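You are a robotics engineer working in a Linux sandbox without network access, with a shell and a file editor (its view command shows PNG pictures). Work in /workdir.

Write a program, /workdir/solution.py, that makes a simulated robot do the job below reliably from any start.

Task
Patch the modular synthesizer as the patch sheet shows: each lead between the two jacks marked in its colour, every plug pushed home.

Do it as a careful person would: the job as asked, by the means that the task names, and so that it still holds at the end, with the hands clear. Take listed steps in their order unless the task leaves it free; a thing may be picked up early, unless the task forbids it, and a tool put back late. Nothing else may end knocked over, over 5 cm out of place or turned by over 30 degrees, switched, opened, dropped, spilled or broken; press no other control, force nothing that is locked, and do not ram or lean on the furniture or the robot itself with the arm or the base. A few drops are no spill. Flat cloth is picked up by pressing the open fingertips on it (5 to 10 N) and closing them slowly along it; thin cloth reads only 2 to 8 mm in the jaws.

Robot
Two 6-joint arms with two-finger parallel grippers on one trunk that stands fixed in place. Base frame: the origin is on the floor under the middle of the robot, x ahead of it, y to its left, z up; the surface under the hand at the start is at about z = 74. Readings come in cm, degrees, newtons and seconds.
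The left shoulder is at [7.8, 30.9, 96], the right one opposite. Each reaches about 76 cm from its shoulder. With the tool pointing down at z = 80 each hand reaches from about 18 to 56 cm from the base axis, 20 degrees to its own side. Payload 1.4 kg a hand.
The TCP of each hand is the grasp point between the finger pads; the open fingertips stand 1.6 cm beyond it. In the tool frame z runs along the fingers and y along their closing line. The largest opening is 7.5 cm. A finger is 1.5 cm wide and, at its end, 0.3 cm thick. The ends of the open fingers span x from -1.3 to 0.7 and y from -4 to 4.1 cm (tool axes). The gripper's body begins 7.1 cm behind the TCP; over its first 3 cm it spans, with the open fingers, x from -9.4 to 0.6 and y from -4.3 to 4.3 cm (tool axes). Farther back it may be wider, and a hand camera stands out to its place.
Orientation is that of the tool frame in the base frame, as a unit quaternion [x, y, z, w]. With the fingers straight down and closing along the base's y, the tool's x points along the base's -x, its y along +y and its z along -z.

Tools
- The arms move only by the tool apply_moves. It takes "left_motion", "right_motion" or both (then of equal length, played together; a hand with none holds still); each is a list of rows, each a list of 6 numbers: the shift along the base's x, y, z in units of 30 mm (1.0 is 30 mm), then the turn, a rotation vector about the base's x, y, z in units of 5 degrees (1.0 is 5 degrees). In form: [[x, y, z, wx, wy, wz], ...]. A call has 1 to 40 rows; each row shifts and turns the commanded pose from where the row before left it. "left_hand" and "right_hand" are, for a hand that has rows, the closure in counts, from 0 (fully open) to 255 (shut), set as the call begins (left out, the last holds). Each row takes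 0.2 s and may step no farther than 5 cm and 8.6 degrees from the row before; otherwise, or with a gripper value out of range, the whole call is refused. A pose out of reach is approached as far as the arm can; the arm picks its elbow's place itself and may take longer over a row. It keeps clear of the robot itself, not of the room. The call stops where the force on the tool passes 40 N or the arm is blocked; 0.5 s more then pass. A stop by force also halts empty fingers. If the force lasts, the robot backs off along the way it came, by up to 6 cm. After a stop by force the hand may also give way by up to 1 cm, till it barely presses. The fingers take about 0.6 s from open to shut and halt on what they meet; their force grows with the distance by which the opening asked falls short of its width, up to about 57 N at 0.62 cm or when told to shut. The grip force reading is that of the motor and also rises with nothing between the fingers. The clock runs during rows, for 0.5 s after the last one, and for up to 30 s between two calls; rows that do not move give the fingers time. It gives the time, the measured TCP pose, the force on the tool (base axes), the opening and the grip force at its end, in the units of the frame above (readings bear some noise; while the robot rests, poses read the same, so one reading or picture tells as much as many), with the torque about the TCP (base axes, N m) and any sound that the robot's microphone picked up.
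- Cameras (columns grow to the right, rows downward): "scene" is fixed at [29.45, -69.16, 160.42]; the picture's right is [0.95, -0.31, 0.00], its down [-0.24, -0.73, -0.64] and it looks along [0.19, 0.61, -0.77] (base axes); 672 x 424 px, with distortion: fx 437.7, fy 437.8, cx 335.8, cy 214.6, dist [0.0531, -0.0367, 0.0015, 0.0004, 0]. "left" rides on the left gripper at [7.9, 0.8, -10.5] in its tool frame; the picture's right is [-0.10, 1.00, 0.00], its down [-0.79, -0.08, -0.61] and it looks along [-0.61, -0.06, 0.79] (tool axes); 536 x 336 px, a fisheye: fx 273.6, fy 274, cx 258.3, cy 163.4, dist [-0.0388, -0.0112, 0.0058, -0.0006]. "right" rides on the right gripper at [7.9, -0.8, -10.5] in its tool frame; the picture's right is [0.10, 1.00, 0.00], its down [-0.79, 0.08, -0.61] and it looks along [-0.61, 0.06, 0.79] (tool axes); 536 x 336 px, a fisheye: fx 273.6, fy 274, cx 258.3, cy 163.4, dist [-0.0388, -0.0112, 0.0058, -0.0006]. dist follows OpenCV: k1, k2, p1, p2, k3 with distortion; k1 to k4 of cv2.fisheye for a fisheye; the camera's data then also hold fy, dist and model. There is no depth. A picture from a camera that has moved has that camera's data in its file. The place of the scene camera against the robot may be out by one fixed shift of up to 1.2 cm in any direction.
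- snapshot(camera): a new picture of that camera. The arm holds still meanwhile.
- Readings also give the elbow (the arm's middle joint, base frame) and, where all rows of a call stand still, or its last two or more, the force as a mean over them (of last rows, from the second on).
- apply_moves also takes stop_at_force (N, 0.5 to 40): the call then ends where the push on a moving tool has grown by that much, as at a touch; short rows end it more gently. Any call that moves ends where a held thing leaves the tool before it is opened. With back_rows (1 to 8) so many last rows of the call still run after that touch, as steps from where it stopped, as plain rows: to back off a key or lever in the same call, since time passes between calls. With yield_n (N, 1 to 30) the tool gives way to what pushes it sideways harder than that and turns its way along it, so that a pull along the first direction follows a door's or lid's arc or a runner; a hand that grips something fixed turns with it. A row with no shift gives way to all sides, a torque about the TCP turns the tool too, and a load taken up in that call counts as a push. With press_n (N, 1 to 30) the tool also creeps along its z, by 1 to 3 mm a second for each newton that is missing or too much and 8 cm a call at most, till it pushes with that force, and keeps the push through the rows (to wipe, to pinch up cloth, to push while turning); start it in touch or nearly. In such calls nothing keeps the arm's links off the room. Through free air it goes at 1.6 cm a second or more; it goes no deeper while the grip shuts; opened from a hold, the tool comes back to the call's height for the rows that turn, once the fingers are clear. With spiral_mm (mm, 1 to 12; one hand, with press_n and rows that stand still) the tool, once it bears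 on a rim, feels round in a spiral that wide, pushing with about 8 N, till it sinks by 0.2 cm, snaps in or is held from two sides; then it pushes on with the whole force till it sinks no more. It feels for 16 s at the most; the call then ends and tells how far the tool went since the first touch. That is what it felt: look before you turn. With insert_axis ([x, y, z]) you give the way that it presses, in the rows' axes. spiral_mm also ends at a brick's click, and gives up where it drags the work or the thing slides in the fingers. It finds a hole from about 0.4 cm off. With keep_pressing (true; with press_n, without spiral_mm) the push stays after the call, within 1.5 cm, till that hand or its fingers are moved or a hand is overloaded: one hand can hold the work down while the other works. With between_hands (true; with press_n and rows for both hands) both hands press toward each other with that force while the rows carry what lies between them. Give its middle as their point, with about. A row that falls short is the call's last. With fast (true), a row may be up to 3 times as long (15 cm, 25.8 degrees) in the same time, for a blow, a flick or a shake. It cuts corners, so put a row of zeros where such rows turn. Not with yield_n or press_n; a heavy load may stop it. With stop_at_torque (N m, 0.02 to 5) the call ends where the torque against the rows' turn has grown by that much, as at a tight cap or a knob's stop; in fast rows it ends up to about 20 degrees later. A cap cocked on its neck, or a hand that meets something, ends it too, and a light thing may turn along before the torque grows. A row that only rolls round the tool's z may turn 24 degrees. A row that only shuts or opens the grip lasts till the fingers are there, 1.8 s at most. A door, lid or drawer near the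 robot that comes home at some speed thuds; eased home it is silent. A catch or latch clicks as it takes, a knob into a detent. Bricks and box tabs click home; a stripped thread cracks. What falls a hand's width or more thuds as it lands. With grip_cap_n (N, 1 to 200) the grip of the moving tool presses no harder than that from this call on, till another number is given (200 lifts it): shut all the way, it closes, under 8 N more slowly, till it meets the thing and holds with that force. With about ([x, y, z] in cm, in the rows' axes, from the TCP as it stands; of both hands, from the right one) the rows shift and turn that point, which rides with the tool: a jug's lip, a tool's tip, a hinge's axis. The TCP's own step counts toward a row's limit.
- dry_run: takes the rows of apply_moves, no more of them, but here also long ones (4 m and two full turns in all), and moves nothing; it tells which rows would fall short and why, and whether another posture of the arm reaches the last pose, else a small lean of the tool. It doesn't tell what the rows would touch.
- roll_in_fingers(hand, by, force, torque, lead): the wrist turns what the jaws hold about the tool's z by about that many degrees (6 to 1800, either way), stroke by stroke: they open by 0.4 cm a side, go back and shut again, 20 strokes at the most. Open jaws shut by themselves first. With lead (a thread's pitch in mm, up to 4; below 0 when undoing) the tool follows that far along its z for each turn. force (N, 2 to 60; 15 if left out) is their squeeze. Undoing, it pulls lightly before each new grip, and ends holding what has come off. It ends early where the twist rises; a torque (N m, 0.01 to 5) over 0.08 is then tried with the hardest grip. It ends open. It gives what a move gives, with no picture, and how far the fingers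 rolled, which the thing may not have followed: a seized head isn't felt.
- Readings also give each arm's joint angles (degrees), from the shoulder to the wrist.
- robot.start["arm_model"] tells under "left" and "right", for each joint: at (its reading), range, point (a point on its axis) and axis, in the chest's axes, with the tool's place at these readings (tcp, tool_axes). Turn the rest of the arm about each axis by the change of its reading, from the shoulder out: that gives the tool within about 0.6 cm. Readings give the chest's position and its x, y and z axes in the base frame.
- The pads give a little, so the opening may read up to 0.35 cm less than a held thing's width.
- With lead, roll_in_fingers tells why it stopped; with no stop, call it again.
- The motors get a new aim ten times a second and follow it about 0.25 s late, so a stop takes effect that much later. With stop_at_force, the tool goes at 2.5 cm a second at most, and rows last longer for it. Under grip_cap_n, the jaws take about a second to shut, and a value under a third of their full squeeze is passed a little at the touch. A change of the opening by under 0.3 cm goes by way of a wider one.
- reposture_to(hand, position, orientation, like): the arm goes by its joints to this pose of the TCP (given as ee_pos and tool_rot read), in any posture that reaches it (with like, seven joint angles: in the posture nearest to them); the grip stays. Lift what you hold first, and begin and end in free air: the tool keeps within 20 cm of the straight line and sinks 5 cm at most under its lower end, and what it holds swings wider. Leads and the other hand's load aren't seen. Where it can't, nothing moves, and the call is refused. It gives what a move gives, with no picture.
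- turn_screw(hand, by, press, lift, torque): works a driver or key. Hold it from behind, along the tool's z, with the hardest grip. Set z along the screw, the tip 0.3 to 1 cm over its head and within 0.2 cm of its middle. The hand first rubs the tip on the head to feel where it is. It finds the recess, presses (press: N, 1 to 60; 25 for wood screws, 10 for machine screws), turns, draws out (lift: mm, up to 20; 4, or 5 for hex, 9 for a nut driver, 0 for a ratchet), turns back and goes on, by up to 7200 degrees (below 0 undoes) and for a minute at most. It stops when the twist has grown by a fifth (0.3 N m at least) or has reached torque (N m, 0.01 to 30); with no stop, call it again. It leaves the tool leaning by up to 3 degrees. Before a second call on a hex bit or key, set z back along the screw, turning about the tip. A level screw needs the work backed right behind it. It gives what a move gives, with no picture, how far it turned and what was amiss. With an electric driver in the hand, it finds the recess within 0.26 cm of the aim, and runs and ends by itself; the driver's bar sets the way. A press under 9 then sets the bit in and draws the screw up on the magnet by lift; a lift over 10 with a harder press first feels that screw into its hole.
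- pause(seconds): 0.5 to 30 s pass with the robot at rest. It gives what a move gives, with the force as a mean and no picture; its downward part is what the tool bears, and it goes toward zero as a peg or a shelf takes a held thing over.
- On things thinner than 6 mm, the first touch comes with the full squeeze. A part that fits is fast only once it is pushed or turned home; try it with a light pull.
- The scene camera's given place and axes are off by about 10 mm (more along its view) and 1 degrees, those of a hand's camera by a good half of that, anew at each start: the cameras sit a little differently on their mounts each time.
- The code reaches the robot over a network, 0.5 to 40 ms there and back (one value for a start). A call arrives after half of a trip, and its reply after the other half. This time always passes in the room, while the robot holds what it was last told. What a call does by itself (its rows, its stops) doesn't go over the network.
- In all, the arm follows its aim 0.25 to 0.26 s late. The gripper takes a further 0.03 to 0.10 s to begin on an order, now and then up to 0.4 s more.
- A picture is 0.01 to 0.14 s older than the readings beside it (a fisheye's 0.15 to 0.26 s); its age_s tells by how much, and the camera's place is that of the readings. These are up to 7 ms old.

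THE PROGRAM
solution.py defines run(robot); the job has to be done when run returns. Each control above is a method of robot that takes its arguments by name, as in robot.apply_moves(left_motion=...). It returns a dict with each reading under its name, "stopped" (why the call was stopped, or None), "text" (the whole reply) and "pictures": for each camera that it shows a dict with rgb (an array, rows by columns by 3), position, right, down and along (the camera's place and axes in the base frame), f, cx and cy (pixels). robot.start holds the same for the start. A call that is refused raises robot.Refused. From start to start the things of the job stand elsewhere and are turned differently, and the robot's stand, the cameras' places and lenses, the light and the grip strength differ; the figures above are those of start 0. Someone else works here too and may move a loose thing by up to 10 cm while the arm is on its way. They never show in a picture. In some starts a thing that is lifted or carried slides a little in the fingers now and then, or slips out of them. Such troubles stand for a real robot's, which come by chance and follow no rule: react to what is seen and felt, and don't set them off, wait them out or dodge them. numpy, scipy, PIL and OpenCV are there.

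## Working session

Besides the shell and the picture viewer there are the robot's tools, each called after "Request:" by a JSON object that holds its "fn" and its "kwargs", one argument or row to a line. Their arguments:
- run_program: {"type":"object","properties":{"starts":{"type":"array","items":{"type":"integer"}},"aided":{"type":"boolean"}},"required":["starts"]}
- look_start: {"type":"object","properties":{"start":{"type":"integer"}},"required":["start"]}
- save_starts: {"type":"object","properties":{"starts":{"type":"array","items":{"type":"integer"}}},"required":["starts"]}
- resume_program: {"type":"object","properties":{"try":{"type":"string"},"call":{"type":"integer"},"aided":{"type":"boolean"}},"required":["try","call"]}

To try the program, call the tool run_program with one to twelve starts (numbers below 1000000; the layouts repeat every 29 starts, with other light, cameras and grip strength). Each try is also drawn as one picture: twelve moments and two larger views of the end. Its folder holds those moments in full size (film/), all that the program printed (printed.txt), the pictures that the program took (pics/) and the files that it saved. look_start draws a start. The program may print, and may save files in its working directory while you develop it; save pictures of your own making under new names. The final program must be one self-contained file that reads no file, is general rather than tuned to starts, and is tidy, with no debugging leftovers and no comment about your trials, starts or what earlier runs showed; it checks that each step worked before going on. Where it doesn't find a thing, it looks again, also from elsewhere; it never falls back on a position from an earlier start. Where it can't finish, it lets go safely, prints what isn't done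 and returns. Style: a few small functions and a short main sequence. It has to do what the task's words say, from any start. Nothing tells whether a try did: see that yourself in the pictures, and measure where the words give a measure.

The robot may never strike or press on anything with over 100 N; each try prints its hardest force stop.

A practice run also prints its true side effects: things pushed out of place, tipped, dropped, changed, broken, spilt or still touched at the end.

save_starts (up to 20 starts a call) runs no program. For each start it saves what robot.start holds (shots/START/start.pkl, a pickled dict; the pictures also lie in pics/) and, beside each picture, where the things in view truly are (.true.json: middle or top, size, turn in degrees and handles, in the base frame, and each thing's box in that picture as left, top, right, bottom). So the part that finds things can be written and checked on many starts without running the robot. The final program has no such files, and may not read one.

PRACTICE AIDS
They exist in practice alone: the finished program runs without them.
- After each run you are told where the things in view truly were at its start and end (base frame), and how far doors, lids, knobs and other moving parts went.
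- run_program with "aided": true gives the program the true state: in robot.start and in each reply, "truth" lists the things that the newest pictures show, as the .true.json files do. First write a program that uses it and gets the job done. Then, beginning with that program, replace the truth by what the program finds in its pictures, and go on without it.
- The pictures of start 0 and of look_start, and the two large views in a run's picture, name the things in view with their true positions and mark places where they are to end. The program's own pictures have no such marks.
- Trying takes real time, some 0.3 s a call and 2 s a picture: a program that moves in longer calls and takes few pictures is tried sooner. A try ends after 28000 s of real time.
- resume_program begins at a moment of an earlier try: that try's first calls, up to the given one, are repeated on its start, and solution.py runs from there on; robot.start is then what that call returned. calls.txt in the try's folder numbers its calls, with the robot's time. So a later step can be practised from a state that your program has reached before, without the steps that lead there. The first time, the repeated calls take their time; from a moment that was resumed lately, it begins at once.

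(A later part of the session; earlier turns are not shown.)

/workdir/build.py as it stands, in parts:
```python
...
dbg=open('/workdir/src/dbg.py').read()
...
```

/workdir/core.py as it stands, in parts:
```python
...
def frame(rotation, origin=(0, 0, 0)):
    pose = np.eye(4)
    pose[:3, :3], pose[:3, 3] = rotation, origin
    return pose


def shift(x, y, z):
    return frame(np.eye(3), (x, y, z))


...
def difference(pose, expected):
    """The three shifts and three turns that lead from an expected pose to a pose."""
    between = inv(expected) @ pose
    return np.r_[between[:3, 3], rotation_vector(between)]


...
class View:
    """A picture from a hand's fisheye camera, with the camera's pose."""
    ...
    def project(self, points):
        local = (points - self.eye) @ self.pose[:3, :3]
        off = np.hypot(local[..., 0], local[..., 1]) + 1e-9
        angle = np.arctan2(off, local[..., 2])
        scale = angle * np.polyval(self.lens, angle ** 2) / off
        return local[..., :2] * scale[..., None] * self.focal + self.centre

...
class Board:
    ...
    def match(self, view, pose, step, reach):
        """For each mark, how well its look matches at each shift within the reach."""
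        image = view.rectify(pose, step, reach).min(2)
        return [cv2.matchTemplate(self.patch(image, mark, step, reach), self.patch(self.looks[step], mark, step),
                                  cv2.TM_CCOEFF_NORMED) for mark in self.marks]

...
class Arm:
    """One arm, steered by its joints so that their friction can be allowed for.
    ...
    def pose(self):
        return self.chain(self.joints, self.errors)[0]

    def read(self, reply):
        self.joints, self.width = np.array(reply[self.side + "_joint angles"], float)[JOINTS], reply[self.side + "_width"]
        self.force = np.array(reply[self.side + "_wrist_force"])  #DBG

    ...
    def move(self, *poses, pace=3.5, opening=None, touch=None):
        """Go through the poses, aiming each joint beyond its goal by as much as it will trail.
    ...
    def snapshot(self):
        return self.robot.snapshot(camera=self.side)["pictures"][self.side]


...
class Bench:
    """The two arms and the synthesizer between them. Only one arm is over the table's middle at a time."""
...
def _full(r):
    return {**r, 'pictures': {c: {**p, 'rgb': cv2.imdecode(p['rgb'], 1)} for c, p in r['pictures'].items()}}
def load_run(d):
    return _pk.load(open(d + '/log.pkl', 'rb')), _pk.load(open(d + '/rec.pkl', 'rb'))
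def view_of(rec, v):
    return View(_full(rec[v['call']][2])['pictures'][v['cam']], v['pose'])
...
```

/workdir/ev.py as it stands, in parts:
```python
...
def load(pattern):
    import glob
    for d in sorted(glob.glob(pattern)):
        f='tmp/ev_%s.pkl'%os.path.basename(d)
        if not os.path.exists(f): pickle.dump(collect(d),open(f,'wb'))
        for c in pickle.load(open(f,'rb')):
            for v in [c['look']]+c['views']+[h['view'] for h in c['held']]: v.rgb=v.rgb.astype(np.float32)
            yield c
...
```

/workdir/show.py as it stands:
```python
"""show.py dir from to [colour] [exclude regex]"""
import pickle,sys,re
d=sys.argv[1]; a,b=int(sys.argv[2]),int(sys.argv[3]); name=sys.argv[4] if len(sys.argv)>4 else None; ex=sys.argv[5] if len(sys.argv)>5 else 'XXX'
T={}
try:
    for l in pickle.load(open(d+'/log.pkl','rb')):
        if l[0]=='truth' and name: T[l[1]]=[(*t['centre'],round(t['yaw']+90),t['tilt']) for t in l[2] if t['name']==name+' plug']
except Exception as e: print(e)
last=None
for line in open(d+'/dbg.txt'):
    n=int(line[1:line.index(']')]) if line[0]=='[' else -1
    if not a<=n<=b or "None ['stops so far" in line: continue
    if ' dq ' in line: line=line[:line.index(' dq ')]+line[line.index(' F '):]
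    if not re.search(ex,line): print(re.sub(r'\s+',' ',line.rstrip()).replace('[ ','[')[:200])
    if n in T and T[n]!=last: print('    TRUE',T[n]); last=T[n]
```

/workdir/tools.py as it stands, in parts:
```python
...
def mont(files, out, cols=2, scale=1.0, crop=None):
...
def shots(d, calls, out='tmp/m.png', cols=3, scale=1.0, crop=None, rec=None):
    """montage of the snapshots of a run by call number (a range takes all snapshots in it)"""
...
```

View /workdir/tmp/m.png

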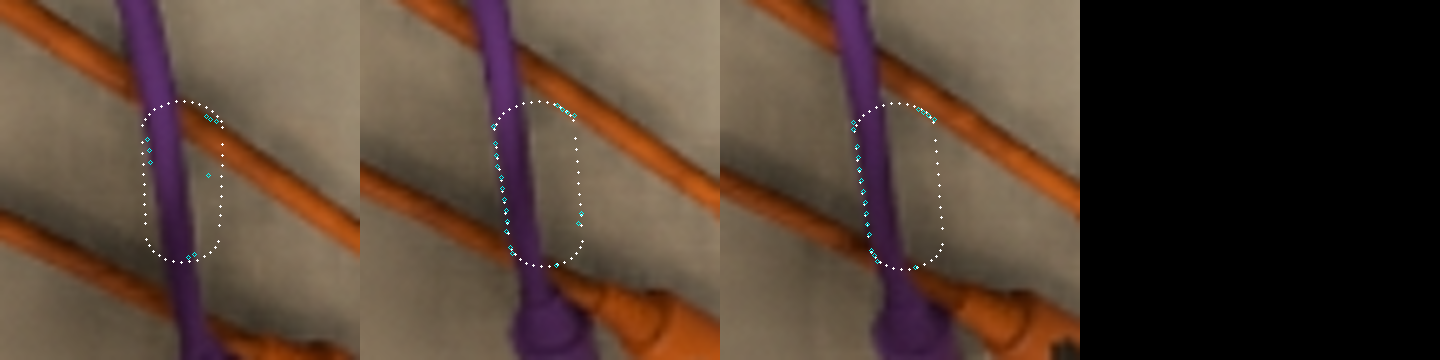

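```bash
cd /workdir; grep -n "errors" runs/030_start24/dbg.txt | sed -e 's/  */ /g' | head -24 | cut -c1-200; grep "out of reach" runs/030_start24/dbg.txt | cut -c1-600; python3 - <<'EOF'
from core import *
log,rec=load_run('runs/030_start24')
for n in (117,118,121,131,144):
    r=rec[n][2]; print(n, r['left_joint angles'], r['left_ee_pos'], r['left_elbow'], r['left_wrist_force'])
print(rec[0][2]['arm_model']['left']['range'])
EOF
```

```text
6:[3] errors left [-0.02 -0.68 -0.27 -2.02 -0.52 0.11 -0.64 0.69 -0.18] miss [ 0.06 0.01 0.31 -2.26 2.07 0.42] chi 1.43
13:[8] errors right [ 0.34 0.16 -0.12 -0.62 1.5 0.83 -0.23 0.91 -0.02] miss [ 0.11 -1.11 -0.1 -0.37 1.57 -0.6 ] chi 0.80
16:[10] errors right [-0.01 0.54 -0.68 -0.55 1.49 0.84 -0.51 0.92 0.13] miss [ 0.02 0.06 0.28 -0.06 0.14 -0.64] chi 3.53
20:[13] errors left [-0.04 -0.22 -0.62 -2.33 -0.75 0.56 -0.78 0.98 -0.05] miss [ 0.15 -0.36 0.02 -0.15 0.49 0.84] chi 5.35
54:[15] errors left [-0.08 -0.31 -0.67 -2.42 -0.91 0.62 -0.76 1. -0.06] miss [ 0.13 -0.04 0.06 -0.13 0.55 0.19] chi 2.56
65:[17] errors left [-0.07 -0.26 0.77 -3.6 -0.88 0.78 -0.81 1.03 0.52] miss [-0.32 0.43 0.13 -0.29 -0.24 0.51] chi 4.89
69:[19] errors left [-0.14 -0.27 0.58 -3.46 -0.82 0.64 -0.8 1. 0.44] miss [ 0.01 -0.15 -0.04 0.21 -0.05 -0.31] chi 1.50
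76:[24] errors left [ 0.03 -0.03 0.34 -3.79 -0.71 0.64 -0.87 0.94 0.47] miss [ 0.24 0.23 -0.12 0.29 0.57 -0.36] chi 7.66
81:[26] errors left [ 0.1 0.02 0.29 -3.79 -0.68 0.59 -0.88 0.93 0.46] miss [ 0.04 0.07 -0.02 0.1 -0.01 -0.27] chi 0.81
90:[33] errors left [ 0.12 0.06 0.29 -3.79 -0.59 0.58 -0.88 0.93 0.46] miss [-0. -0.03 -0.04 0.26 -0. -0.07] chi 0.58
102:[45] errors left [ 0.12 -0.06 0.33 -3.82 -0.66 0.72 -0.86 0.94 0.45] miss [0.03 0.08 0.04 0.01 0.29 0.39] chi 1.96
113:[47] errors left [ 0. 0.02 0.51 -3.81 -0.63 0.79 -0.88 0.93 0.51] miss [-0.26 0.01 0.12 -0.11 -0.29 0.45] chi 3.83
117:[49] errors left [ 0.01 0.03 0.44 -3.76 -0.65 0.73 -0.88 0.95 0.51] miss [ 0.04 -0.05 0. -0.16 -0.17 -0.17] chi 0.87
124:[55] errors left [-0.11 0.1 0.55 -4.12 -0.42 0.66 -0.82 0.91 0.55] miss [ 0.32 -0.08 -0.11 0.38 0.5 -0.02] chi 7.19
129:[57] errors left [ 0.03 0.14 0.5 -4.1 -0.42 0.65 -0.84 0.91 0.56] miss [-0.08 0.13 -0.01 0.1 -0.02 -0.27] chi 1.41
137:[62] errors left [ 0.06 0.15 0.53 -4.06 -0.33 0.64 -0.84 0.91 0.56] miss [-0.04 -0.03 -0.01 0.28 -0.04 -0.08] chi 0.67
150:[75] errors left [ 0.17 0.14 0.58 -3.94 -0.36 0.65 -0.85 0.91 0.56] miss [-0.19 0.08 0.06 0.07 -0.21 -0.19] chi 2.32
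163:[91] errors right [-0.06 0.56 -0.75 -0.62 1.27 0.61 -0.55 0.9 0.15] miss [ 0.02 -0.01 0.07 0.56 -0.03 0.35] chi 2.71
170:[93] errors right [ 0.11 0.61 -0.06 -1.18 1.19 0.73 -0.51 0.82 0.48] miss [-0.16 -0.02 0.17 0.32 -0.44 0.11] chi 2.31
180:[100] errors right [-0.23 0.48 0.14 -1.34 1.41 0.57 -0.45 0.97 0.45] miss [ 0.41 0.08 -0.07 -0.25 0.55 -0.19] chi 7.67
185:[102] errors right [-0.27 0.52 0.14 -1.3 1.45 0.55 -0.44 0.98 0.45] miss [ 0.04 0.05 -0.05 -0.2 -0.05 -0.02] chi 0.46
190:[104] errors right [-0.23 0.56 0.14 -1.28 1.49 0.51 -0.44 0.99 0.44] miss [-0.01 -0.03 -0.05 -0.16 0. 0.18] chi 0.52
202:[116] errors right [-0.29 0.51 -0.01 -1.2 1.42 0.52 -0.51 1.04 0.41] miss [-0.1 -0.1 0.11 0.19 0.21 -0.28] chi 2.32
216:[124] errors left [ 0.18 0.04 0.49 -3.9 -0.33 0.67 -0.88 0.92 0.54] miss [-0.05 -0. 0.1 0.01 0.44 0.05] chi 1.61
[533]   !! apply_moves None ["left hand out of reach, approached as far as the arm can: row 27 (row 27: the arm can't take that pose from this posture; short by 3.5 cm and 2.0 degrees)"]
[668]   !! apply_moves None ["left hand out of reach, approached as far as the arm can: row 29 (row 29: the arm can't take that pose from this posture; short by 1.2 cm and 1.0 degrees)"]
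117 [-45.2, 8.8, 0.0, 90.0, 79.6, 89.0, -20.4] [24.61, 50.56, 100.09] [10.28, 34.33, 122.39] [-1.7, -2.4, -1.7]
118 [57.8, 58.2, 0.0, 48.4, 48.3, 99.9, 16.2] [37.2, -16.49, 85.09] [19.26, 9.26, 110.07] [-6.9, 9.8, -3.2]
121 [61.1, 53.3, 0.0, 36.3, 65.0, 101.6, 19.3] [33.91, -16.51, 94.52] [17.18, 9.44, 111.72] [-4.5, 9.2, -2.8]
131 [57.7, 57.4, 0.0, 48.7, 48.6, 99.6, 15.8] [37.17, -16.39, 85.63] [18.96, 9.67, 110.42] [-8.1, 12.6, -1.9]
144 [57.7, 57.1, 0.0, 49.9, 47.9, 99.7, 15.7] [37.14, -16.16, 85.35] [19.08, 9.59, 110.2] [-7.2, 11.1, -1.4]
[[-148.0, 173.0], [-88.0, 118.0], [0.0, 0.0], [2.0, 175.0], [-88.0, 88.0], [2.0, 178.0], [-118.0, 118.0]]
```

```bash
cd /workdir; cat > t60.py <<'EOF'
"""t60.py run:call ... : true plug centres drawn in logged views"""
from core import *
import core,sys
from tools import *
ims=[];C={}
for a in sys.argv[1:]:
    d,n=a.split(':'); n=int(n); d='runs/'+d
    if d not in C: C[d]=load_run(d)
    log,rec=C[d]; l=[x for x in log if x[0]!='truth' and x[1]==n and 'v' in x[2]][0][2]; v=view_of(rec,l['v'])
    tr=[x for x in log if x[0]=='truth' and x[1]<=n][-1][2]
    im=cv2.resize(v.rgb[:,:,::-1].astype(np.uint8),None,fx=1.5,fy=1.5)
    for t in tr:
        if 'plug' in t['name']:
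            p=v.project(np.array(t['centre']))*1.5; cv2.drawMarker(im,tuple(p.round().astype(int).tolist()),(0,255,0),0,10,1); cv2.putText(im,t['name'][:3],tuple(p.round().astype(int).tolist()),0,.4,(255,255,255))
    ims.append(im)
mont(ims,'tmp/m.png',2)
EOF
python3 t60.py 030_start24:116 030_start24:119 030_start24:93 030_start24:250; python3 - <<'EOF'
from core import *
log,rec=load_run('runs/030_start24')
for n in (118,119,120,121):
    r=rec[n][2]; print(n, rec[n][0], r['clock'], r.get('left_joint angles'), r['left_ee_pos'], [ (p.get('age_s'),p['position']) for p in r['pictures'].values()])
print(np.round(rec[118][1]['left_motion'],2)[-8:])
EOF
```

```text
118 apply_moves 221.2 [57.8, 58.2, 0.0, 48.4, 48.3, 99.9, 16.2] [37.2, -16.49, 85.09] []Traceback (most recent call last):
  File "/workdir/t60.py", line 9, in <module>
    log,rec=C[d]; l=[x for x in log if x[0]!='truth' and x[1]==n and 'v' in x[2]][0][2]; v=view_of(rec,l['v'])
                    ~~~~~~~~~~~~~~~~~~~~~~~~~~~~~~~~~~~~~~~~~~~~~~~~~~~~~~~~~~~~~^^^
IndexError: list index out of range
Traceback (most recent call last):
  File "<stdin>", line 4, in <module>
KeyError: 'clock'
```

View /workdir/tmp/m.png

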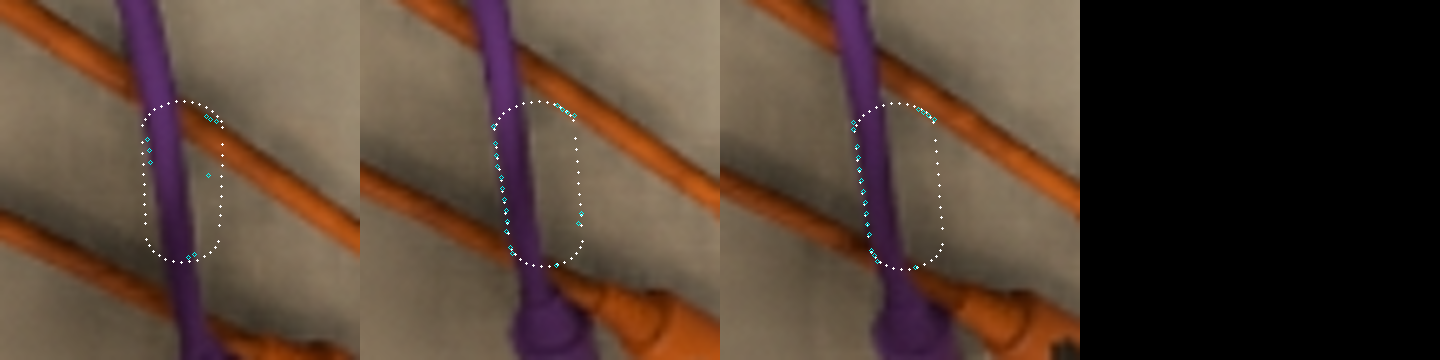

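```bash
cd /workdir; grep -E "\] plug " runs/030_start24/dbg.txt | cut -c1-60 | tr '\n' ';' ; python3 t60.py 030_start24:116 030_start24:119 030_start24:93 030_start24:251
```

```text
[17] plug 0.87 [43.98 39.17 75.85] [-0.02 -1.38 -0.  ] 0.78;[19] plug 0.97 [44.23 38.99 75.56] [ 0.   1.6 -0. ] -1.18;[47] plug 0.97 [44.51 39.62 75.77] [-0.01 -1.18 -0.  ] 16.54;[49] plug 0.95 [44.63 39.57 75.6 ] [-0.01  1.26  0.  ] 15.81;[93] plug 0.95 [ 43.87 -25.08  75.69] [-0.   0.1  0. ] 2.08;[95] plug 0.85 [ 43.84 -25.13  75.74] [-0.01 -1.17 -0.  ] 1.;[119] plug 0.42 [ 41.57 -21.13  75.51] [-0.02  0.49  0.  ] -;[132] plug 0.42 [ 41.66 -21.12  75.62] [ 0.03 -1.32  0.  ] -;[145] plug 0.45 [ 41.62 -21.17  75.78] [ 0.07 -2.14  0.  ] -;[251] plug 0.95 [43.25 -8.32 75.69] [ 0.01  0.28 -0.  ] 1.75;[253] plug 0.92 [43.28 -8.16 75.58] [-0.   -0.13 -0.  ] 1.96;[282] plug 0.95 [ 43.71 -11.69  76.15] [-0.01 -0.23 -0.  ] -;[284] plug 0.92 [ 43.96 -11.48  75.94] [-0.02 -0.44 -0.  ] -;[311] plug 0.97 [44.17 47.64 75.72] [-0.    1.33  0.  ] -0.4;[313] plug 0.97 [44.1  47.18 75.67] [-0.01  1.7   0.  ] -0.6;[339] plug 0.95 [44.62 50.32 76.04] [ 0.    0.75 -0.  ] 33.8;[341] plug 0.97 [44.57 50.62 75.82] [ 0.01  0.61 -0.  ] 34.1;[366] plug 0.97 [ 43.58 -16.54  75.72] [-0.   -0.21 -0.  ] 1;[368] plug 0.97 [ 43.66 -16.66  75.48] [-0.01 -0.94 -0.  ] 1;[396] plug 0.97 [ 42.15 -18.11  76.74] [ 0.01 -0.49  0.  ] -;[398] plug 0.97 [ 42.39 -17.92  76.21] [-0.01 -1.16 -0.  ] -;[424] plug 0.97 [44.1  56.3  75.68] [ 0.01  2.04 -0.  ] 0.06;[426] plug 0.95 [44.02 55.88 75.83] [-0.03  2.97  0.  ] -0.7;[450] plug 0.97 [36.71 45.22 76.07] [-0.01  0.59  0.  ] 58.5;[452] plug 0.97 [36.79 45.3  75.7 ] [-0.01  0.71  0.  ] 59.0;[546] plug 0.00 [ 40.06 -21.46  75.44] [ 0.02 -1.92  0.  ] -;[559] plug 0.00 [ 39.7  -21.04  74.41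] [ 0.02 -1.24  0.  ] -;[681] plug 0.00 [ 40.07 -21.37  75.4 ] [ 0.03 -2.92  0.  ] -;[694] plug 0.00 [ 40.12 -21.11  75.17] [ 0.    0.02 -0.  ] -;
```

View /workdir/tmp/m.png

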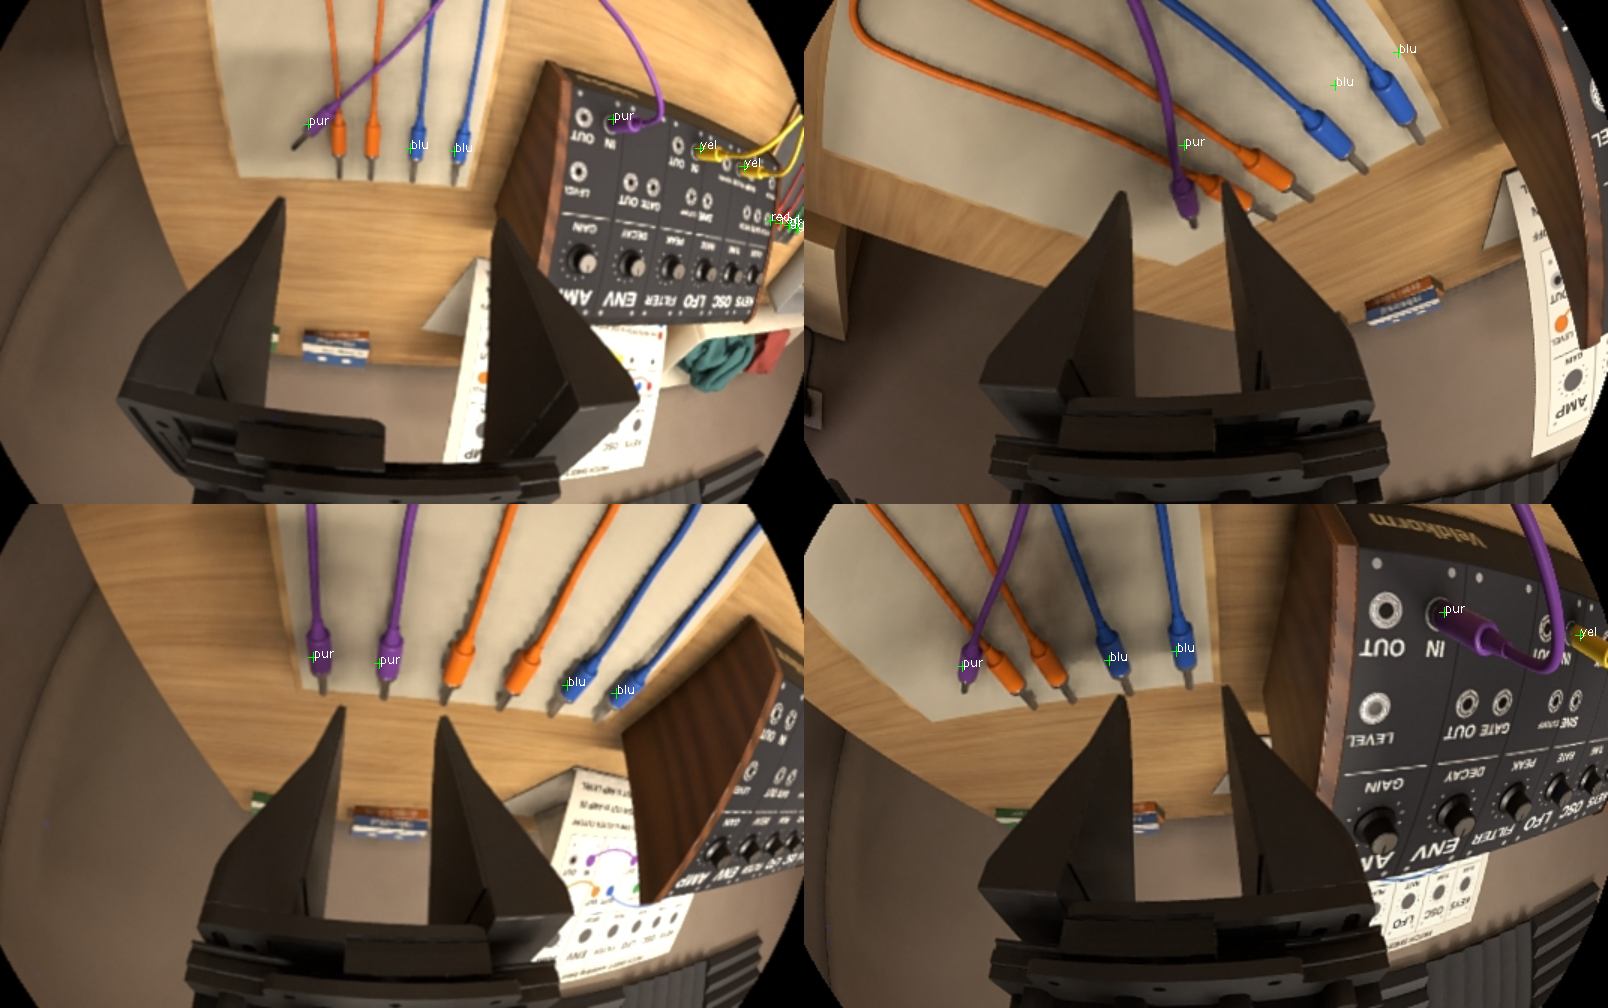

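```bash
cd /workdir; cat build.py; cat x10.py | head -40; ls runs/030_start24 runs/030_start24/film
```

```text
"""build.py [dev|final|extra.py] [run_dir call]"""
import glob,sys
src=''.join(open(f).read() for f in sorted(glob.glob('/workdir/src/[0-9]*.py')))
mode=sys.argv[1] if len(sys.argv)>1 else 'dev'
dbg=open('/workdir/src/dbg.py').read()
open('/workdir/core.py','w').write(src+dbg)
if len(sys.argv)>2: dbg=dbg.replace("REPLAY = eval(_os.environ.get('REPLAY', 'None'))","REPLAY = ('/workdir/%s', %s)"%(sys.argv[2],sys.argv[3]))
if mode=='final': open('/workdir/solution.py','w').write(''.join(l for l in src.splitlines(True) if not l.rstrip().endswith('#DBG')).rstrip()+'\n')
elif mode=='dev': open('/workdir/solution.py','w').write(src+dbg)
else: open('/workdir/solution.py','w').write(src+open(mode).read()+dbg)

def run(robot):
    bench = Bench(robot)
    survey(bench, bench.left); survey(bench, bench.right); find_leads(bench)
    colour = "blue"
    routes = [(arm, 13, roll_at(bench, arm, 13)) for arm in bench.arms]
    arm, jack, roll = fetch(bench, colour, [r for r in routes if r[2] is not None])
    carry(bench, colour, arm, jack, roll)
    held, mouth = watch_plug(bench, arm, colour, jack, roll)
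    for rep, off, (gap, pace) in product(range(3), (0, -0.25, 0.25, -0.5), ((-1, 0.8), (-1, 0.2), (-0.5, 0.8), (-0.5, 0.2), (-1, 2))):
        try:
            arm.move(poise(bench, arm, mouth, held, gap), pace=1.5)
            held, mouth = watch_plug(bench, arm, colour, jack, roll, held)
            flat = mouth @ turn(-roll, 0, 0); tip = lambda: apply(inv(flat) @ arm.pose @ held, (TIP, 0, 0))
            arm.trim(apply(held, (TIP, 0, 0)), flat @ shift(0, 0, off))
            before, lag = tip(), arm.aim - arm.joints
            arm.move(shift(*(1.3 - before[0]) * mouth[:3, 0]) @ arm.pose, touch=pace)
            dbg("X", off, gap, pace, *before, *tip(), *lag, *arm.drag)
            arm.move(shift(*(-3 - tip()[0]) * mouth[:3, 0]) @ arm.pose, touch=1.5)
        except Stopped as e:
            dbg("Y stopped"); arm.move(shift(*-4 * mouth[:3, 0]) @ arm.pose, touch=1.5); arm.renew_aim()
runs/030_start24:
calls.txt
dbg.txt
film
film.png
log.pkl
pics
printed.txt
rec.pkl
solution.py

runs/030_start24/film:
00_0s.png
01_58s.png
02_93s.png
03_157s.png
04_252s.png
05_354s.png
06_552s.png
07_725s.png
08_900s.png
09_1113s.png
10_1308s.png
11_1557s.png
```

```bash
cd /workdir; cat > x11.py <<'EOF'

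_fp = fit_plug
def fit_plug(view, colour, guesses, doubt, reach, arm=None, pale=False):
    if _N[0] == 119:
        r = _B[0].left.robot; arm = _B[0].left
        r.snapshot(camera="scene"); r.snapshot(camera="right")
        r.pause(seconds=2); v = View(arm.snapshot(), arm.pose @ arm.mount); dbg("again", v=v)
        for dz in (2, 2, 3, 3):
            arm.move(shift(0, 0, dz) @ arm.pose, touch=1.5); v = View(arm.snapshot(), arm.pose @ arm.mount); dbg("up", v=v)
            r.snapshot(camera="scene")
        raise SystemExit
    return _fp(view, colour, guesses, doubt, reach, arm, pale)
_B = []; _bi = Bench.__init__
def _binit(self, r): _bi(self, r); _B.append(self)
Bench.__init__ = _binit
_run0 = run
def run(robot):
    try: _run0(robot)
    except SystemExit: pass
EOF
python3 build.py x11.py runs/030_start24 118
```

```text
(no output)
```

Request:
{"fn": "resume_program", "kwargs": {
  "try": "030_start24",
  "call": 118,
  "aided": true
}}

```text
start 24: the program ran to its end; ended at 248 s after 17 calls; force stops 0; side effects: none; picture: runs/031_start24/film.png
truly, at the start (base frame, cm): red patch lead middle [31.5, 49.0, 75.2]; red plug middle [46.1, 51.1, 75.6], turned -90.0 degrees; red plug middle [46.1, 46.9, 75.6], turned -90.0 degrees; blue patch lead middle [31.0, -11.4, 75.2]; blue plug middle [45.5, -8.7, 75.6], turned -88.0 degrees; blue plug middle [45.7, -12.9, 75.6], turned -88.0 degrees; yellow patch lead middle [31.5, 40.6, 75.2]; yellow plug middle [46.1, 42.7, 75.6], turned -90.0 degrees; yellow plug middle [46.1, 38.5, 75.6], turned -90.0 degrees; green patch lead middle [31.5, 57.4, 75.2]; green plug middle [46.1, 59.5, 75.6], turned -90.0 degrees; green plug middle [46.1, 55.3, 75.6], turned -90.0 degrees; purple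 patch lead middle [31.8, -28.2, 75.2]; purple plug middle [46.3, -25.5, 75.6], turned -88.0 degrees; purple plug middle [46.4, -29.6, 75.6], turned -88.0 degrees; orange patch lead middle [31.4, -19.8, 75.2]
truly, at the end (base frame, cm): red patch lead middle [31.5, 49.0, 75.2]; blue patch lead middle [31.0, -11.4, 75.2]; blue plug middle [45.5, -8.7, 75.6], turned -88.0 degrees; blue plug middle [45.7, -12.9, 75.6], turned -88.0 degrees; yellow patch lead middle [25.2, 18.4, 87.0]; yellow plug middle [36.5, 14.4, 80.7], turned 62.0 degrees; yellow plug middle [36.5, 23.1, 80.7], turned -92.0 degrees; green patch lead middle [31.5, 57.4, 75.2]; green plug middle [46.1, 59.5, 75.6], turned -90.0 degrees; purple patch lead middle [29.5, -8.6, 79.1]; purple plug middle [43.8, -22.6, 75.7], turned -150.0 degrees; orange patch lead middle [31.4, -19.6, 75.2]; orange plug middle [45.9, -17.1, 75.6], turned -88.0 degrees; orange plug middle [46.0, -20.2, 75.6], turned -88.0 degrees; cream lead board middle [35.4, -19.6, 74.4], turned -88.0 degrees; amplifier gain knob middle [46.2, 1.2, 87.5], turned to 0.0 degrees (shut -135.0, open 135.0)
truly, parts that move: amplifier gain knob turns from -135 (shut) to 135 (open) degrees: 0 at the start, 0 to 0 on the way, 0 at the end
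real time 36 s, cpu 18 s
```

```bash
cd /workdir; python3 show.py runs/031_start24 118 140 ; python3 -c "
from tools import *
shots('runs/031_start24', [120,121,125,128], cols=2, scale=1.2)"; python3 t60.py 031_start24:123 031_start24:125 031_start24:128 031_start24:131 && cp tmp/m.png tmp/m2.png; python3 -c "
from tools import *
shots('runs/031_start24', [120,121,126,135], cols=2, scale=1.2)"
```

```text
[118] move left 35 [36.83 -16.89 85.71] err [-0.71 0.08 0.12] [0.4 0.3 -0.46] F [-6.9 9.8 -3.2] w 3.20
[119] marks 0
[123] again
[124] move left 3 [37.05 -17.05 87.8 ] err [0.22 -0.16 0.08] [-0.25 -0.16 0.1 ] F [-3.9 4.9 -3.3] w 3.15
[125] up
[127] move left 3 [37.03 -16.96 89.33] err [-0.02 0.09 -0.47] [0.3 0.08 0.05] F [-5.1 8.1 -2.3] w 3.15
[128] up
[130] move left 4 [37.43 -17.4 93.5 ] err [0.41 -0.44 1.17] [-1.99 -1.31 0.01] F [0.4 -0.6 1.5] w 3.15
[131] up
[133] move left 3 [36.97 -16.88 95.6 ] err [-0.47 0.53 -0.9 ] [-0.13 -0.1 -0.32] F [-2.1 2. -3.8] w 3.15
[134] up
```

View /workdir/tmp/m.png

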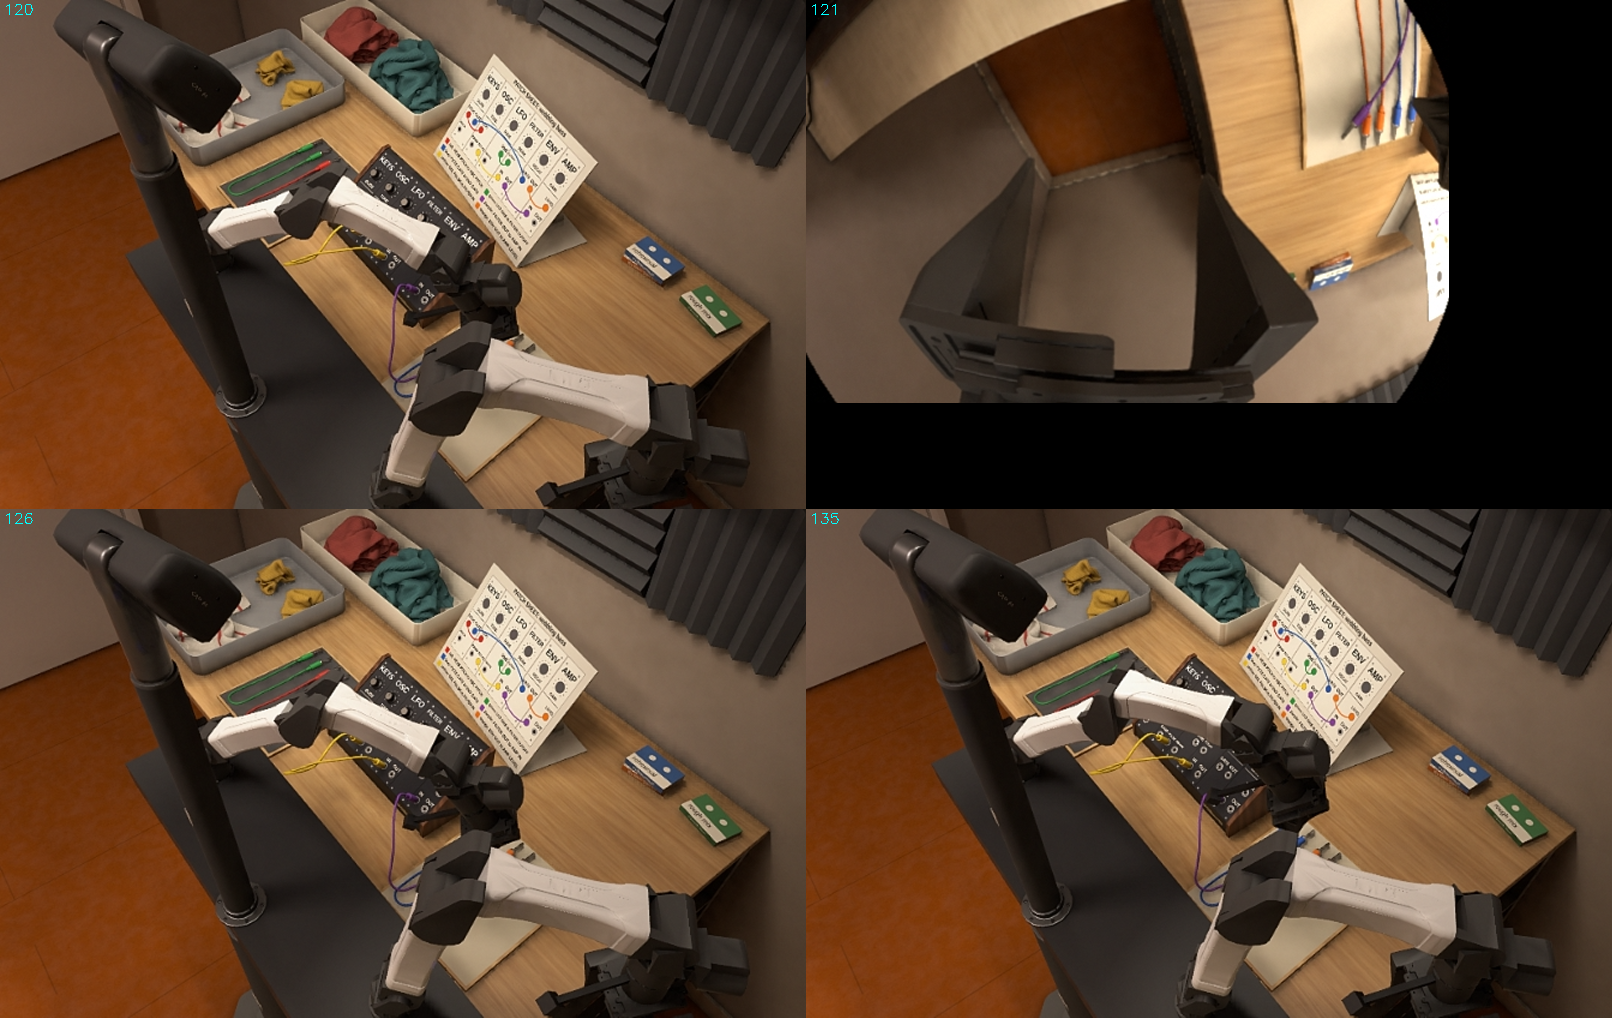

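View /workdir/tmp/m2.png

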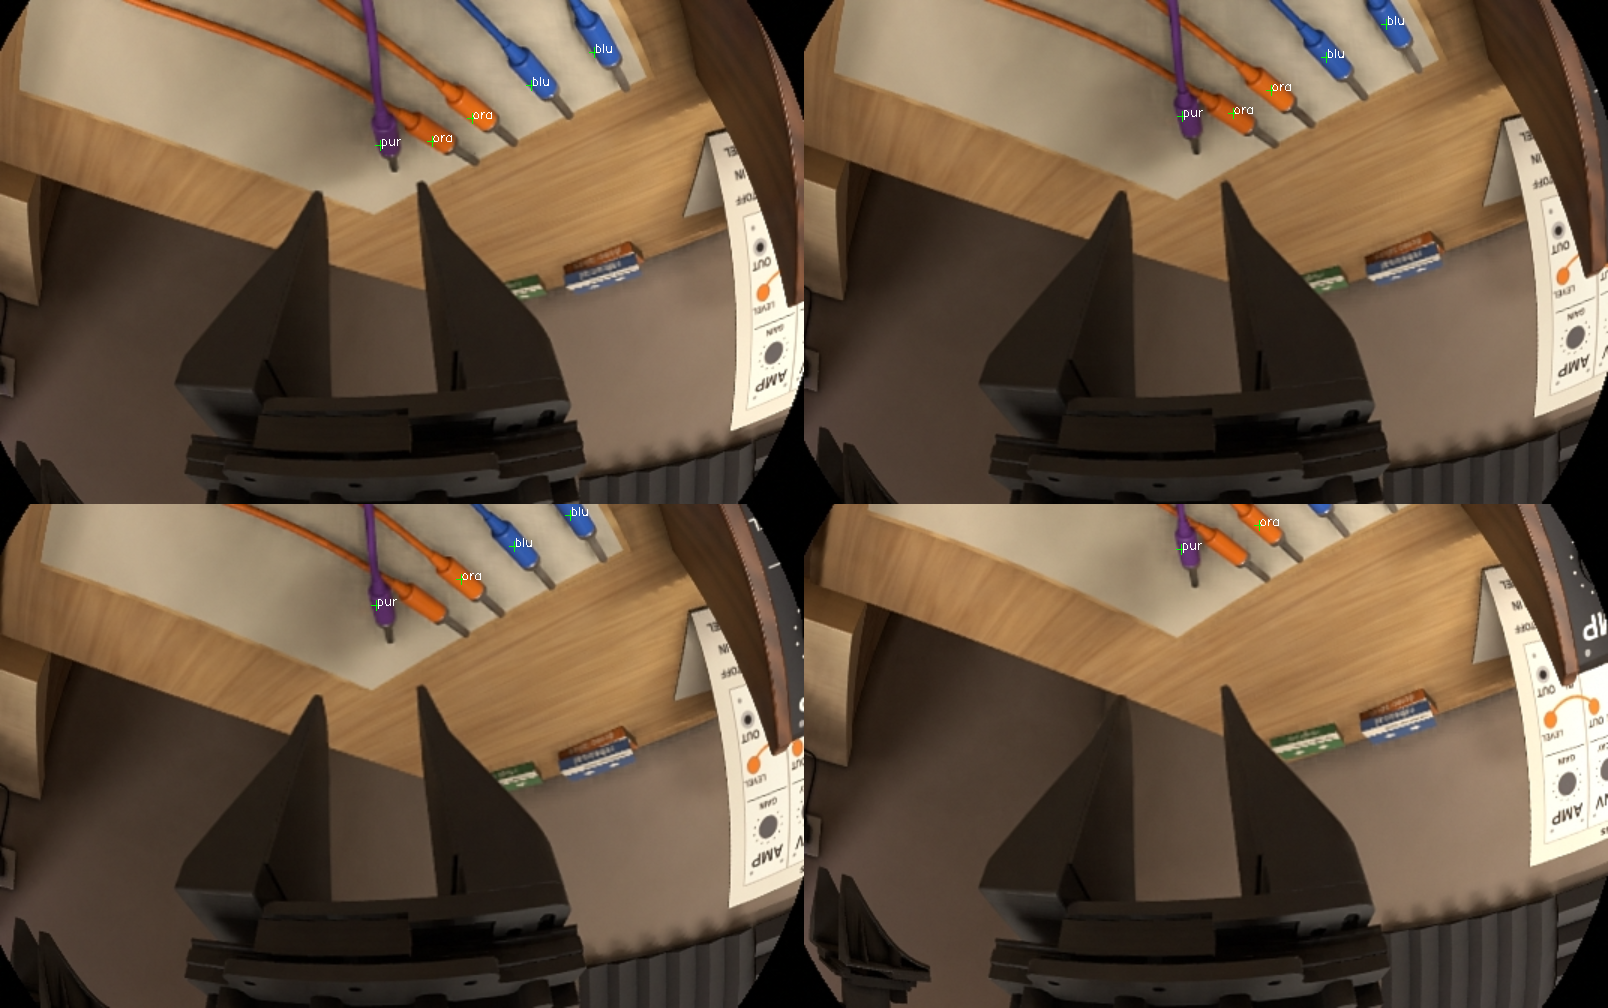

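```bash
cd /workdir; python3 - <<'EOF'
from core import *
log,rec=load_run('runs/031_start24')
for n in range(116,126):
    r=rec[n][2]; print(n, rec[n][0], r.get('clock'), r.get('left_joint angles'), r.get('left_ee_pos'), [ (p.get('age_s'),p['position']) for p in r['pictures'].values()])
print(rec[119][2]['text']); print(rec[118][2]['text'])
m=np.array(rec[118][1]['left_motion']); p=np.array(rec[117][2]['left_ee_pos'])+3*np.cumsum(m[:,:3],0)
print(np.c_[p,m[:,3:]*5].round(1))
EOF
sed -n 115,124p runs/031_start24/calls.txt | cut -c1-200
```

```text
116 snapshot None None None [(0.249, array([ 23.9 , -17.56, 108.19]))]
117 apply_moves 213.2 [-45.2, 8.8, 0.0, 90.0, 79.6, 89.0, -20.4] [24.61, 50.56, 100.09] []
118 apply_moves 221.2 [57.8, 58.2, 0.0, 48.4, 48.3, 99.9, 16.2] [37.2, -16.49, 85.09] []
119 snapshot None None None [(0.238, array([28.57, -8.7 , 91.12]))]
120 snapshot None None None [(0.046, array([-17.34, -62.25, 193.56]))]
121 snapshot None None None [(0.254, array([ 17.11, -49.81, 109.53]))]
122 pause 240.9 [57.7, 58.3, 0.0, 47.6, 48.2, 100.0, 16.3] [37.49, -16.74, 85.49] []
123 snapshot None None None [(0.244, array([28.59, -8.71, 91.13]))]
124 apply_moves 242.4 [57.7, 58.6, 0.0, 43.0, 53.0, 99.9, 16.2] [37.46, -16.59, 87.16] []
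125 snapshot None None None [(0.244, array([28.57, -8.61, 92.92]))]
taken
clock: 221.2
left_ee_pos: [37.2, -16.49, 85.09]
left_tool_rot: [0.328, 0.916, -0.063, 0.223]
left_wrist_force: [-6.9, 9.8, -3.2]
left_mean force: [1.15, -2.25, -0.11]
left_moment: [0.06, -0.02, -0.06]
left_width: 3.2
left_gripper_force: 0.0
left_joint angles: [57.8, 58.2, 0.0, 48.4, 48.3, 99.9, 16.2]
left_elbow: [19.26, 9.26, 110.07]
right_ee_pos: [25.48, -52.4, 99.74]
right_tool_rot: [0.211, 0.976, 0.004, 0.043]
right_wrist_force: [-4.0, 4.4, -3.4]
right_mean force: [-3.66, 5.04, -3.73]
right_moment: [-0.12, -0.03, -0.07]
right_width: 7.47
right_gripper_force: 0.0
right_joint angles: [-47.5, 10.9, 0.0, 88.0, 77.3, 86.8, -23.0]
right_elbow: [10.53, -35.45, 122.02]
left joints allow a turn about the tool's z of: [140.0, -100.0]
chest position: [0.01, 0.02, 96.0]
chest axes: [[1.0, 0.0, 0.0], [0.0, 1.0, 0.0], [0.0, 0.0, 1.0]]
[[ 2.530e+01  5.080e+01  9.990e+01  1.000e+00 -8.000e-01  9.000e-01]
 [ 2.730e+01  5.040e+01  1.000e+02  8.000e-01 -4.000e-01 -2.200e+00]
 [ 2.940e+01  4.980e+01  1.001e+02  8.000e-01 -5.000e-01 -2.200e+00]
 [ 3.140e+01  4.900e+01  1.001e+02  7.000e-01 -5.000e-01 -2.200e+00]
 [ 3.350e+01  4.810e+01  1.001e+02  7.000e-01 -6.000e-01 -2.200e+00]
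 [ 3.550e+01  4.690e+01  1.001e+02  6.000e-01 -6.000e-01 -2.200e+00]
 [ 3.740e+01  4.560e+01  1.000e+02  6.000e-01 -7.000e-01 -2.200e+00]
 [ 3.930e+01  4.410e+01  1.000e+02  5.000e-01 -7.000e-01 -2.200e+00]
 [ 4.110e+01  4.240e+01  9.990e+01  5.000e-01 -8.000e-01 -2.200e+00]
 [ 4.280e+01  4.060e+01  9.980e+01  4.000e-01 -8.000e-01 -2.200e+00]
 [ 4.440e+01  3.860e+01  9.960e+01  3.000e-01 -9.000e-01 -2.200e+00]
 [ 4.590e+01  3.640e+01  9.950e+01  3.000e-01 -9.000e-01 -2.200e+00]
 [ 4.720e+01  3.410e+01  9.930e+01  2.000e-01 -9.000e-01 -2.200e+00]
 [ 4.840e+01  3.170e+01  9.910e+01  1.000e-01 -9.000e-01 -2.200e+00]
 [ 4.940e+01  2.910e+01  9.890e+01  1.000e-01 -9.000e-01 -2.200e+00]
 [ 5.030e+01  2.650e+01  9.870e+01 -0.000e+00 -9.000e-01 -2.200e+00]
 [ 5.090e+01  2.370e+01  9.850e+01 -1.000e-01 -9.000e-01 -2.200e+00]
 [ 5.140e+01  2.080e+01  9.820e+01 -2.000e-01 -9.000e-01 -2.200e+00]
 [ 5.170e+01  1.790e+01  9.800e+01 -2.000e-01 -9.000e-01 -2.200e+00]
 [ 5.170e+01  1.490e+01  9.770e+01 -3.000e-01 -9.000e-01 -2.200e+00]
 [ 5.160e+01  1.180e+01  9.740e+01 -4.000e-01 -9.000e-01 -2.200e+00]
 [ 5.120e+01  8.800e+00  9.710e+01 -5.000e-01 -9.000e-01 -2.200e+00]
 [ 5.060e+01  5.700e+00  9.670e+01 -5.000e-01 -8.000e-01 -2.200e+00]
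 [ 4.970e+01  2.700e+00  9.640e+01 -6.000e-01 -8.000e-01 -2.200e+00]
 [ 4.870e+01 -3.000e-01  9.600e+01 -7.000e-01 -8.000e-01 -2.200e+00]
 [ 4.740e+01 -3.300e+00  9.570e+01 -7.000e-01 -7.000e-01 -2.200e+00]
 [ 4.590e+01 -6.200e+00  9.530e+01 -8.000e-01 -7.000e-01 -2.200e+00]
 [ 4.410e+01 -9.100e+00  9.490e+01 -9.000e-01 -6.000e-01 -2.200e+00]
 [ 4.220e+01 -1.180e+01  9.450e+01 -9.000e-01 -5.000e-01 -2.200e+00]
 [ 4.010e+01 -1.440e+01  9.410e+01 -1.000e+00 -5.000e-01 -2.200e+00]
 [ 3.770e+01 -1.690e+01  9.370e+01 -1.000e+00 -4.000e-01 -2.200e+00]
 [ 3.750e+01 -1.660e+01  9.450e+01 -0.000e+00 -0.000e+00 -0.000e+00]
 [ 3.790e+01 -1.720e+01  9.170e+01  2.000e-01  1.000e-01  0.000e+00]
 [ 3.800e+01 -1.730e+01  8.870e+01  2.000e-01  1.000e-01  0.000e+00]
 [ 3.780e+01 -1.700e+01  8.570e+01  2.000e-01  1.000e-01  0.000e+00]
 [ 3.780e+01 -1.700e+01  8.570e+01  0.000e+00  0.000e+00  0.000e+00]
 [ 3.780e+01 -1.700e+01  8.570e+01  0.000e+00  0.000e+00  0.000e+00]]
115 209.2 s apply_moves
116 209.2 s snapshot
117 213.2 s apply_moves
118 221.2 s apply_moves
119 238.3 s snapshot
120 238.3 s snapshot
121 238.4 s snapshot
122 240.9 s pause
123 240.9 s snapshot
124 242.4 s apply_moves
```

```bash
cd /workdir; cat > t61.py <<'EOF'
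"""movement between the last reading and the snapshot"""
from core import *
import core,sys,glob,pickle,re
rows=[]
for d in sys.argv[1:]:
    rec=pickle.load(open(d+'/rec.pkl','rb')); chi={}
    for l in open(d+'/dbg.txt'):
        m=re.match(r'\[(\d+)\] +errors.*chi (\S+)',l)
        if m: chi[int(m[1])]=float(m[2])
    def cam(p): return frame(Rotation.from_matrix(np.transpose([p[k] for k in ('right','down','along')])).as_matrix(),p['position'])
    class R: start=core._full(rec[0][2])
    arms={s:Arm(R,s) for s in ('left','right')}
    for n in range(2,len(rec)):
        if rec[n][0]=='snapshot' and rec[n-1][0]=='apply_moves':
            s=rec[n][1]['camera']; a=arms[s]; r=rec[n-1][2]; a.read(r)
            df=difference(cam(rec[n][2]['pictures'][s]),a.pose@a.mount)
            mo=np.array(rec[n-1][1].get(s+'_motion',[[0]*6]*3)); pace=3*norm(mo[-3,:3])
            rows.append((d[-3:],n,norm(df[:3]),norm(df[3:]),norm(np.subtract(r[s+'_wrist_force'],r.get(s+'_mean force',[0,0,0]))),pace,chi.get(n,np.nan)))
A=np.array([r[2:] for r in rows]); pickle.dump(rows,open('tmp/t61.pkl','wb'))
print(len(A),np.nanpercentile(A,[50,75,90,97,99],axis=0).round(2))
for r in sorted(rows,key=lambda r:-r[4])[:25]: print(r[:2],np.round(r[2:],2))
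for lo,hi in ((0,1),(1,2),(2,3),(3,5),(5,8),(8,30)):
    k=(A[:,2]>=lo)&(A[:,2]<hi); print(lo,hi,k.sum(),'chi',np.nanpercentile(A[k,4],[50,90,99]).round(1),'moved',np.percentile(A[k,0],[50,90]).round(2),'pace',A[k,3].mean().round(1))
EOF
python3 build.py dev; python3 t61.py runs/030_start*
```

```text
Traceback (most recent call last):
  File "/workdir/t61.py", line 17, in <module>
    mo=np.array(rec[n-1][1].get(s+'_motion',[[0]*6]*3)); pace=3*norm(mo[-3,:3])
                                                                     ~~^^^^^^^
IndexError: index -3 is out of bounds for axis 0 with size 1
```

```bash
cd /workdir; sed -i 's/norm(mo\[-3,:3\])/norm(mo[max(-3,-len(mo)),:3])/' t61.py; python3 t61.py runs/030_start*
```

```text
1516 [[ 0.05  0.09  1.02  1.98  1.82]
 [ 0.06  0.13  1.34  2.93  3.52]
 [ 0.08  0.16  1.88  3.31  5.88]
 [ 0.12  0.2   3.22  3.46 11.75]
 [ 0.14  0.22  6.52  3.48 19.5 ]]
('t24', 119) [ 0.12  0.09 14.82  3.04   nan]
('t41', 1013) [ 0.06  0.27 14.32  1.17   nan]
('t24', 546) [ 0.11  0.11 13.74  3.23   nan]
('t24', 681) [ 0.06  0.05 12.6   3.21   nan]
('t24', 132) [ 0.13  0.07 11.72  3.     nan]
('t24', 559) [ 0.1   0.03 11.63  3.22   nan]
('t24', 145) [ 0.07  0.06 11.17  3.02   nan]
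('t24', 694) [ 0.14  0.08 11.13  3.23   nan]
('t41', 905) [ 0.06  0.18 10.97  0.68   nan]
('t41', 917) [ 0.03  0.14 10.6   0.61   nan]
('t41', 1058) [3.000e-02 1.100e-01 1.036e+01 6.900e-01 3.075e+01]
('t41', 878) [1.000e-02 2.000e-01 9.660e+00 6.200e-01 1.133e+01]
('t41', 1501) [ 0.03  0.2   9.61  0.7  20.76]
('t41', 1050) [0.02 0.15 6.94 2.4  0.95]
('t15', 196) [0.11 0.12 6.83 1.36 0.73]
('t41', 87) [0.03 0.07 6.61 0.59 3.42]
('t24', 381) [0.02 0.08 6.   1.5  3.31]
('t41', 941) [0.05 0.12 5.78 0.63  nan]
('t21', 286) [0.13 0.06 5.04 1.31  nan]
('t27', 84) [ 0.08  0.07  4.85  2.79 14.7 ]
('t21', 291) [0.06 0.16 4.63 1.91 3.14]
('t41', 1033) [0.02 0.07 4.38 0.69  nan]
('t94', 229) [0.07 0.07 4.37 3.45 7.65]
('t41', 1592) [0.05 0.2  4.35 0.63 0.41]
('t41', 983) [0.05 0.07 4.33 0.63  nan]
0 1 736 chi [ 1.7  5.7 13.7] moved [0.05 0.08] pace 2.0
1 2 653 chi [ 1.8  5.9 17.4] moved [0.05 0.09] pace 2.1
2 3 73 chi [ 2.3  6.6 40.4] moved [0.05 0.08] pace 2.0
3 5 35 chi [ 2.3 14.5 95.4] moved [0.05 0.08] pace 1.7
5 8 6 chi [2.1 3.4 3.4] moved [0.04 0.12] pace 1.3
8 30 13 chi [20.8 28.8 30.6] moved [0.06 0.13] pace 2.0
```

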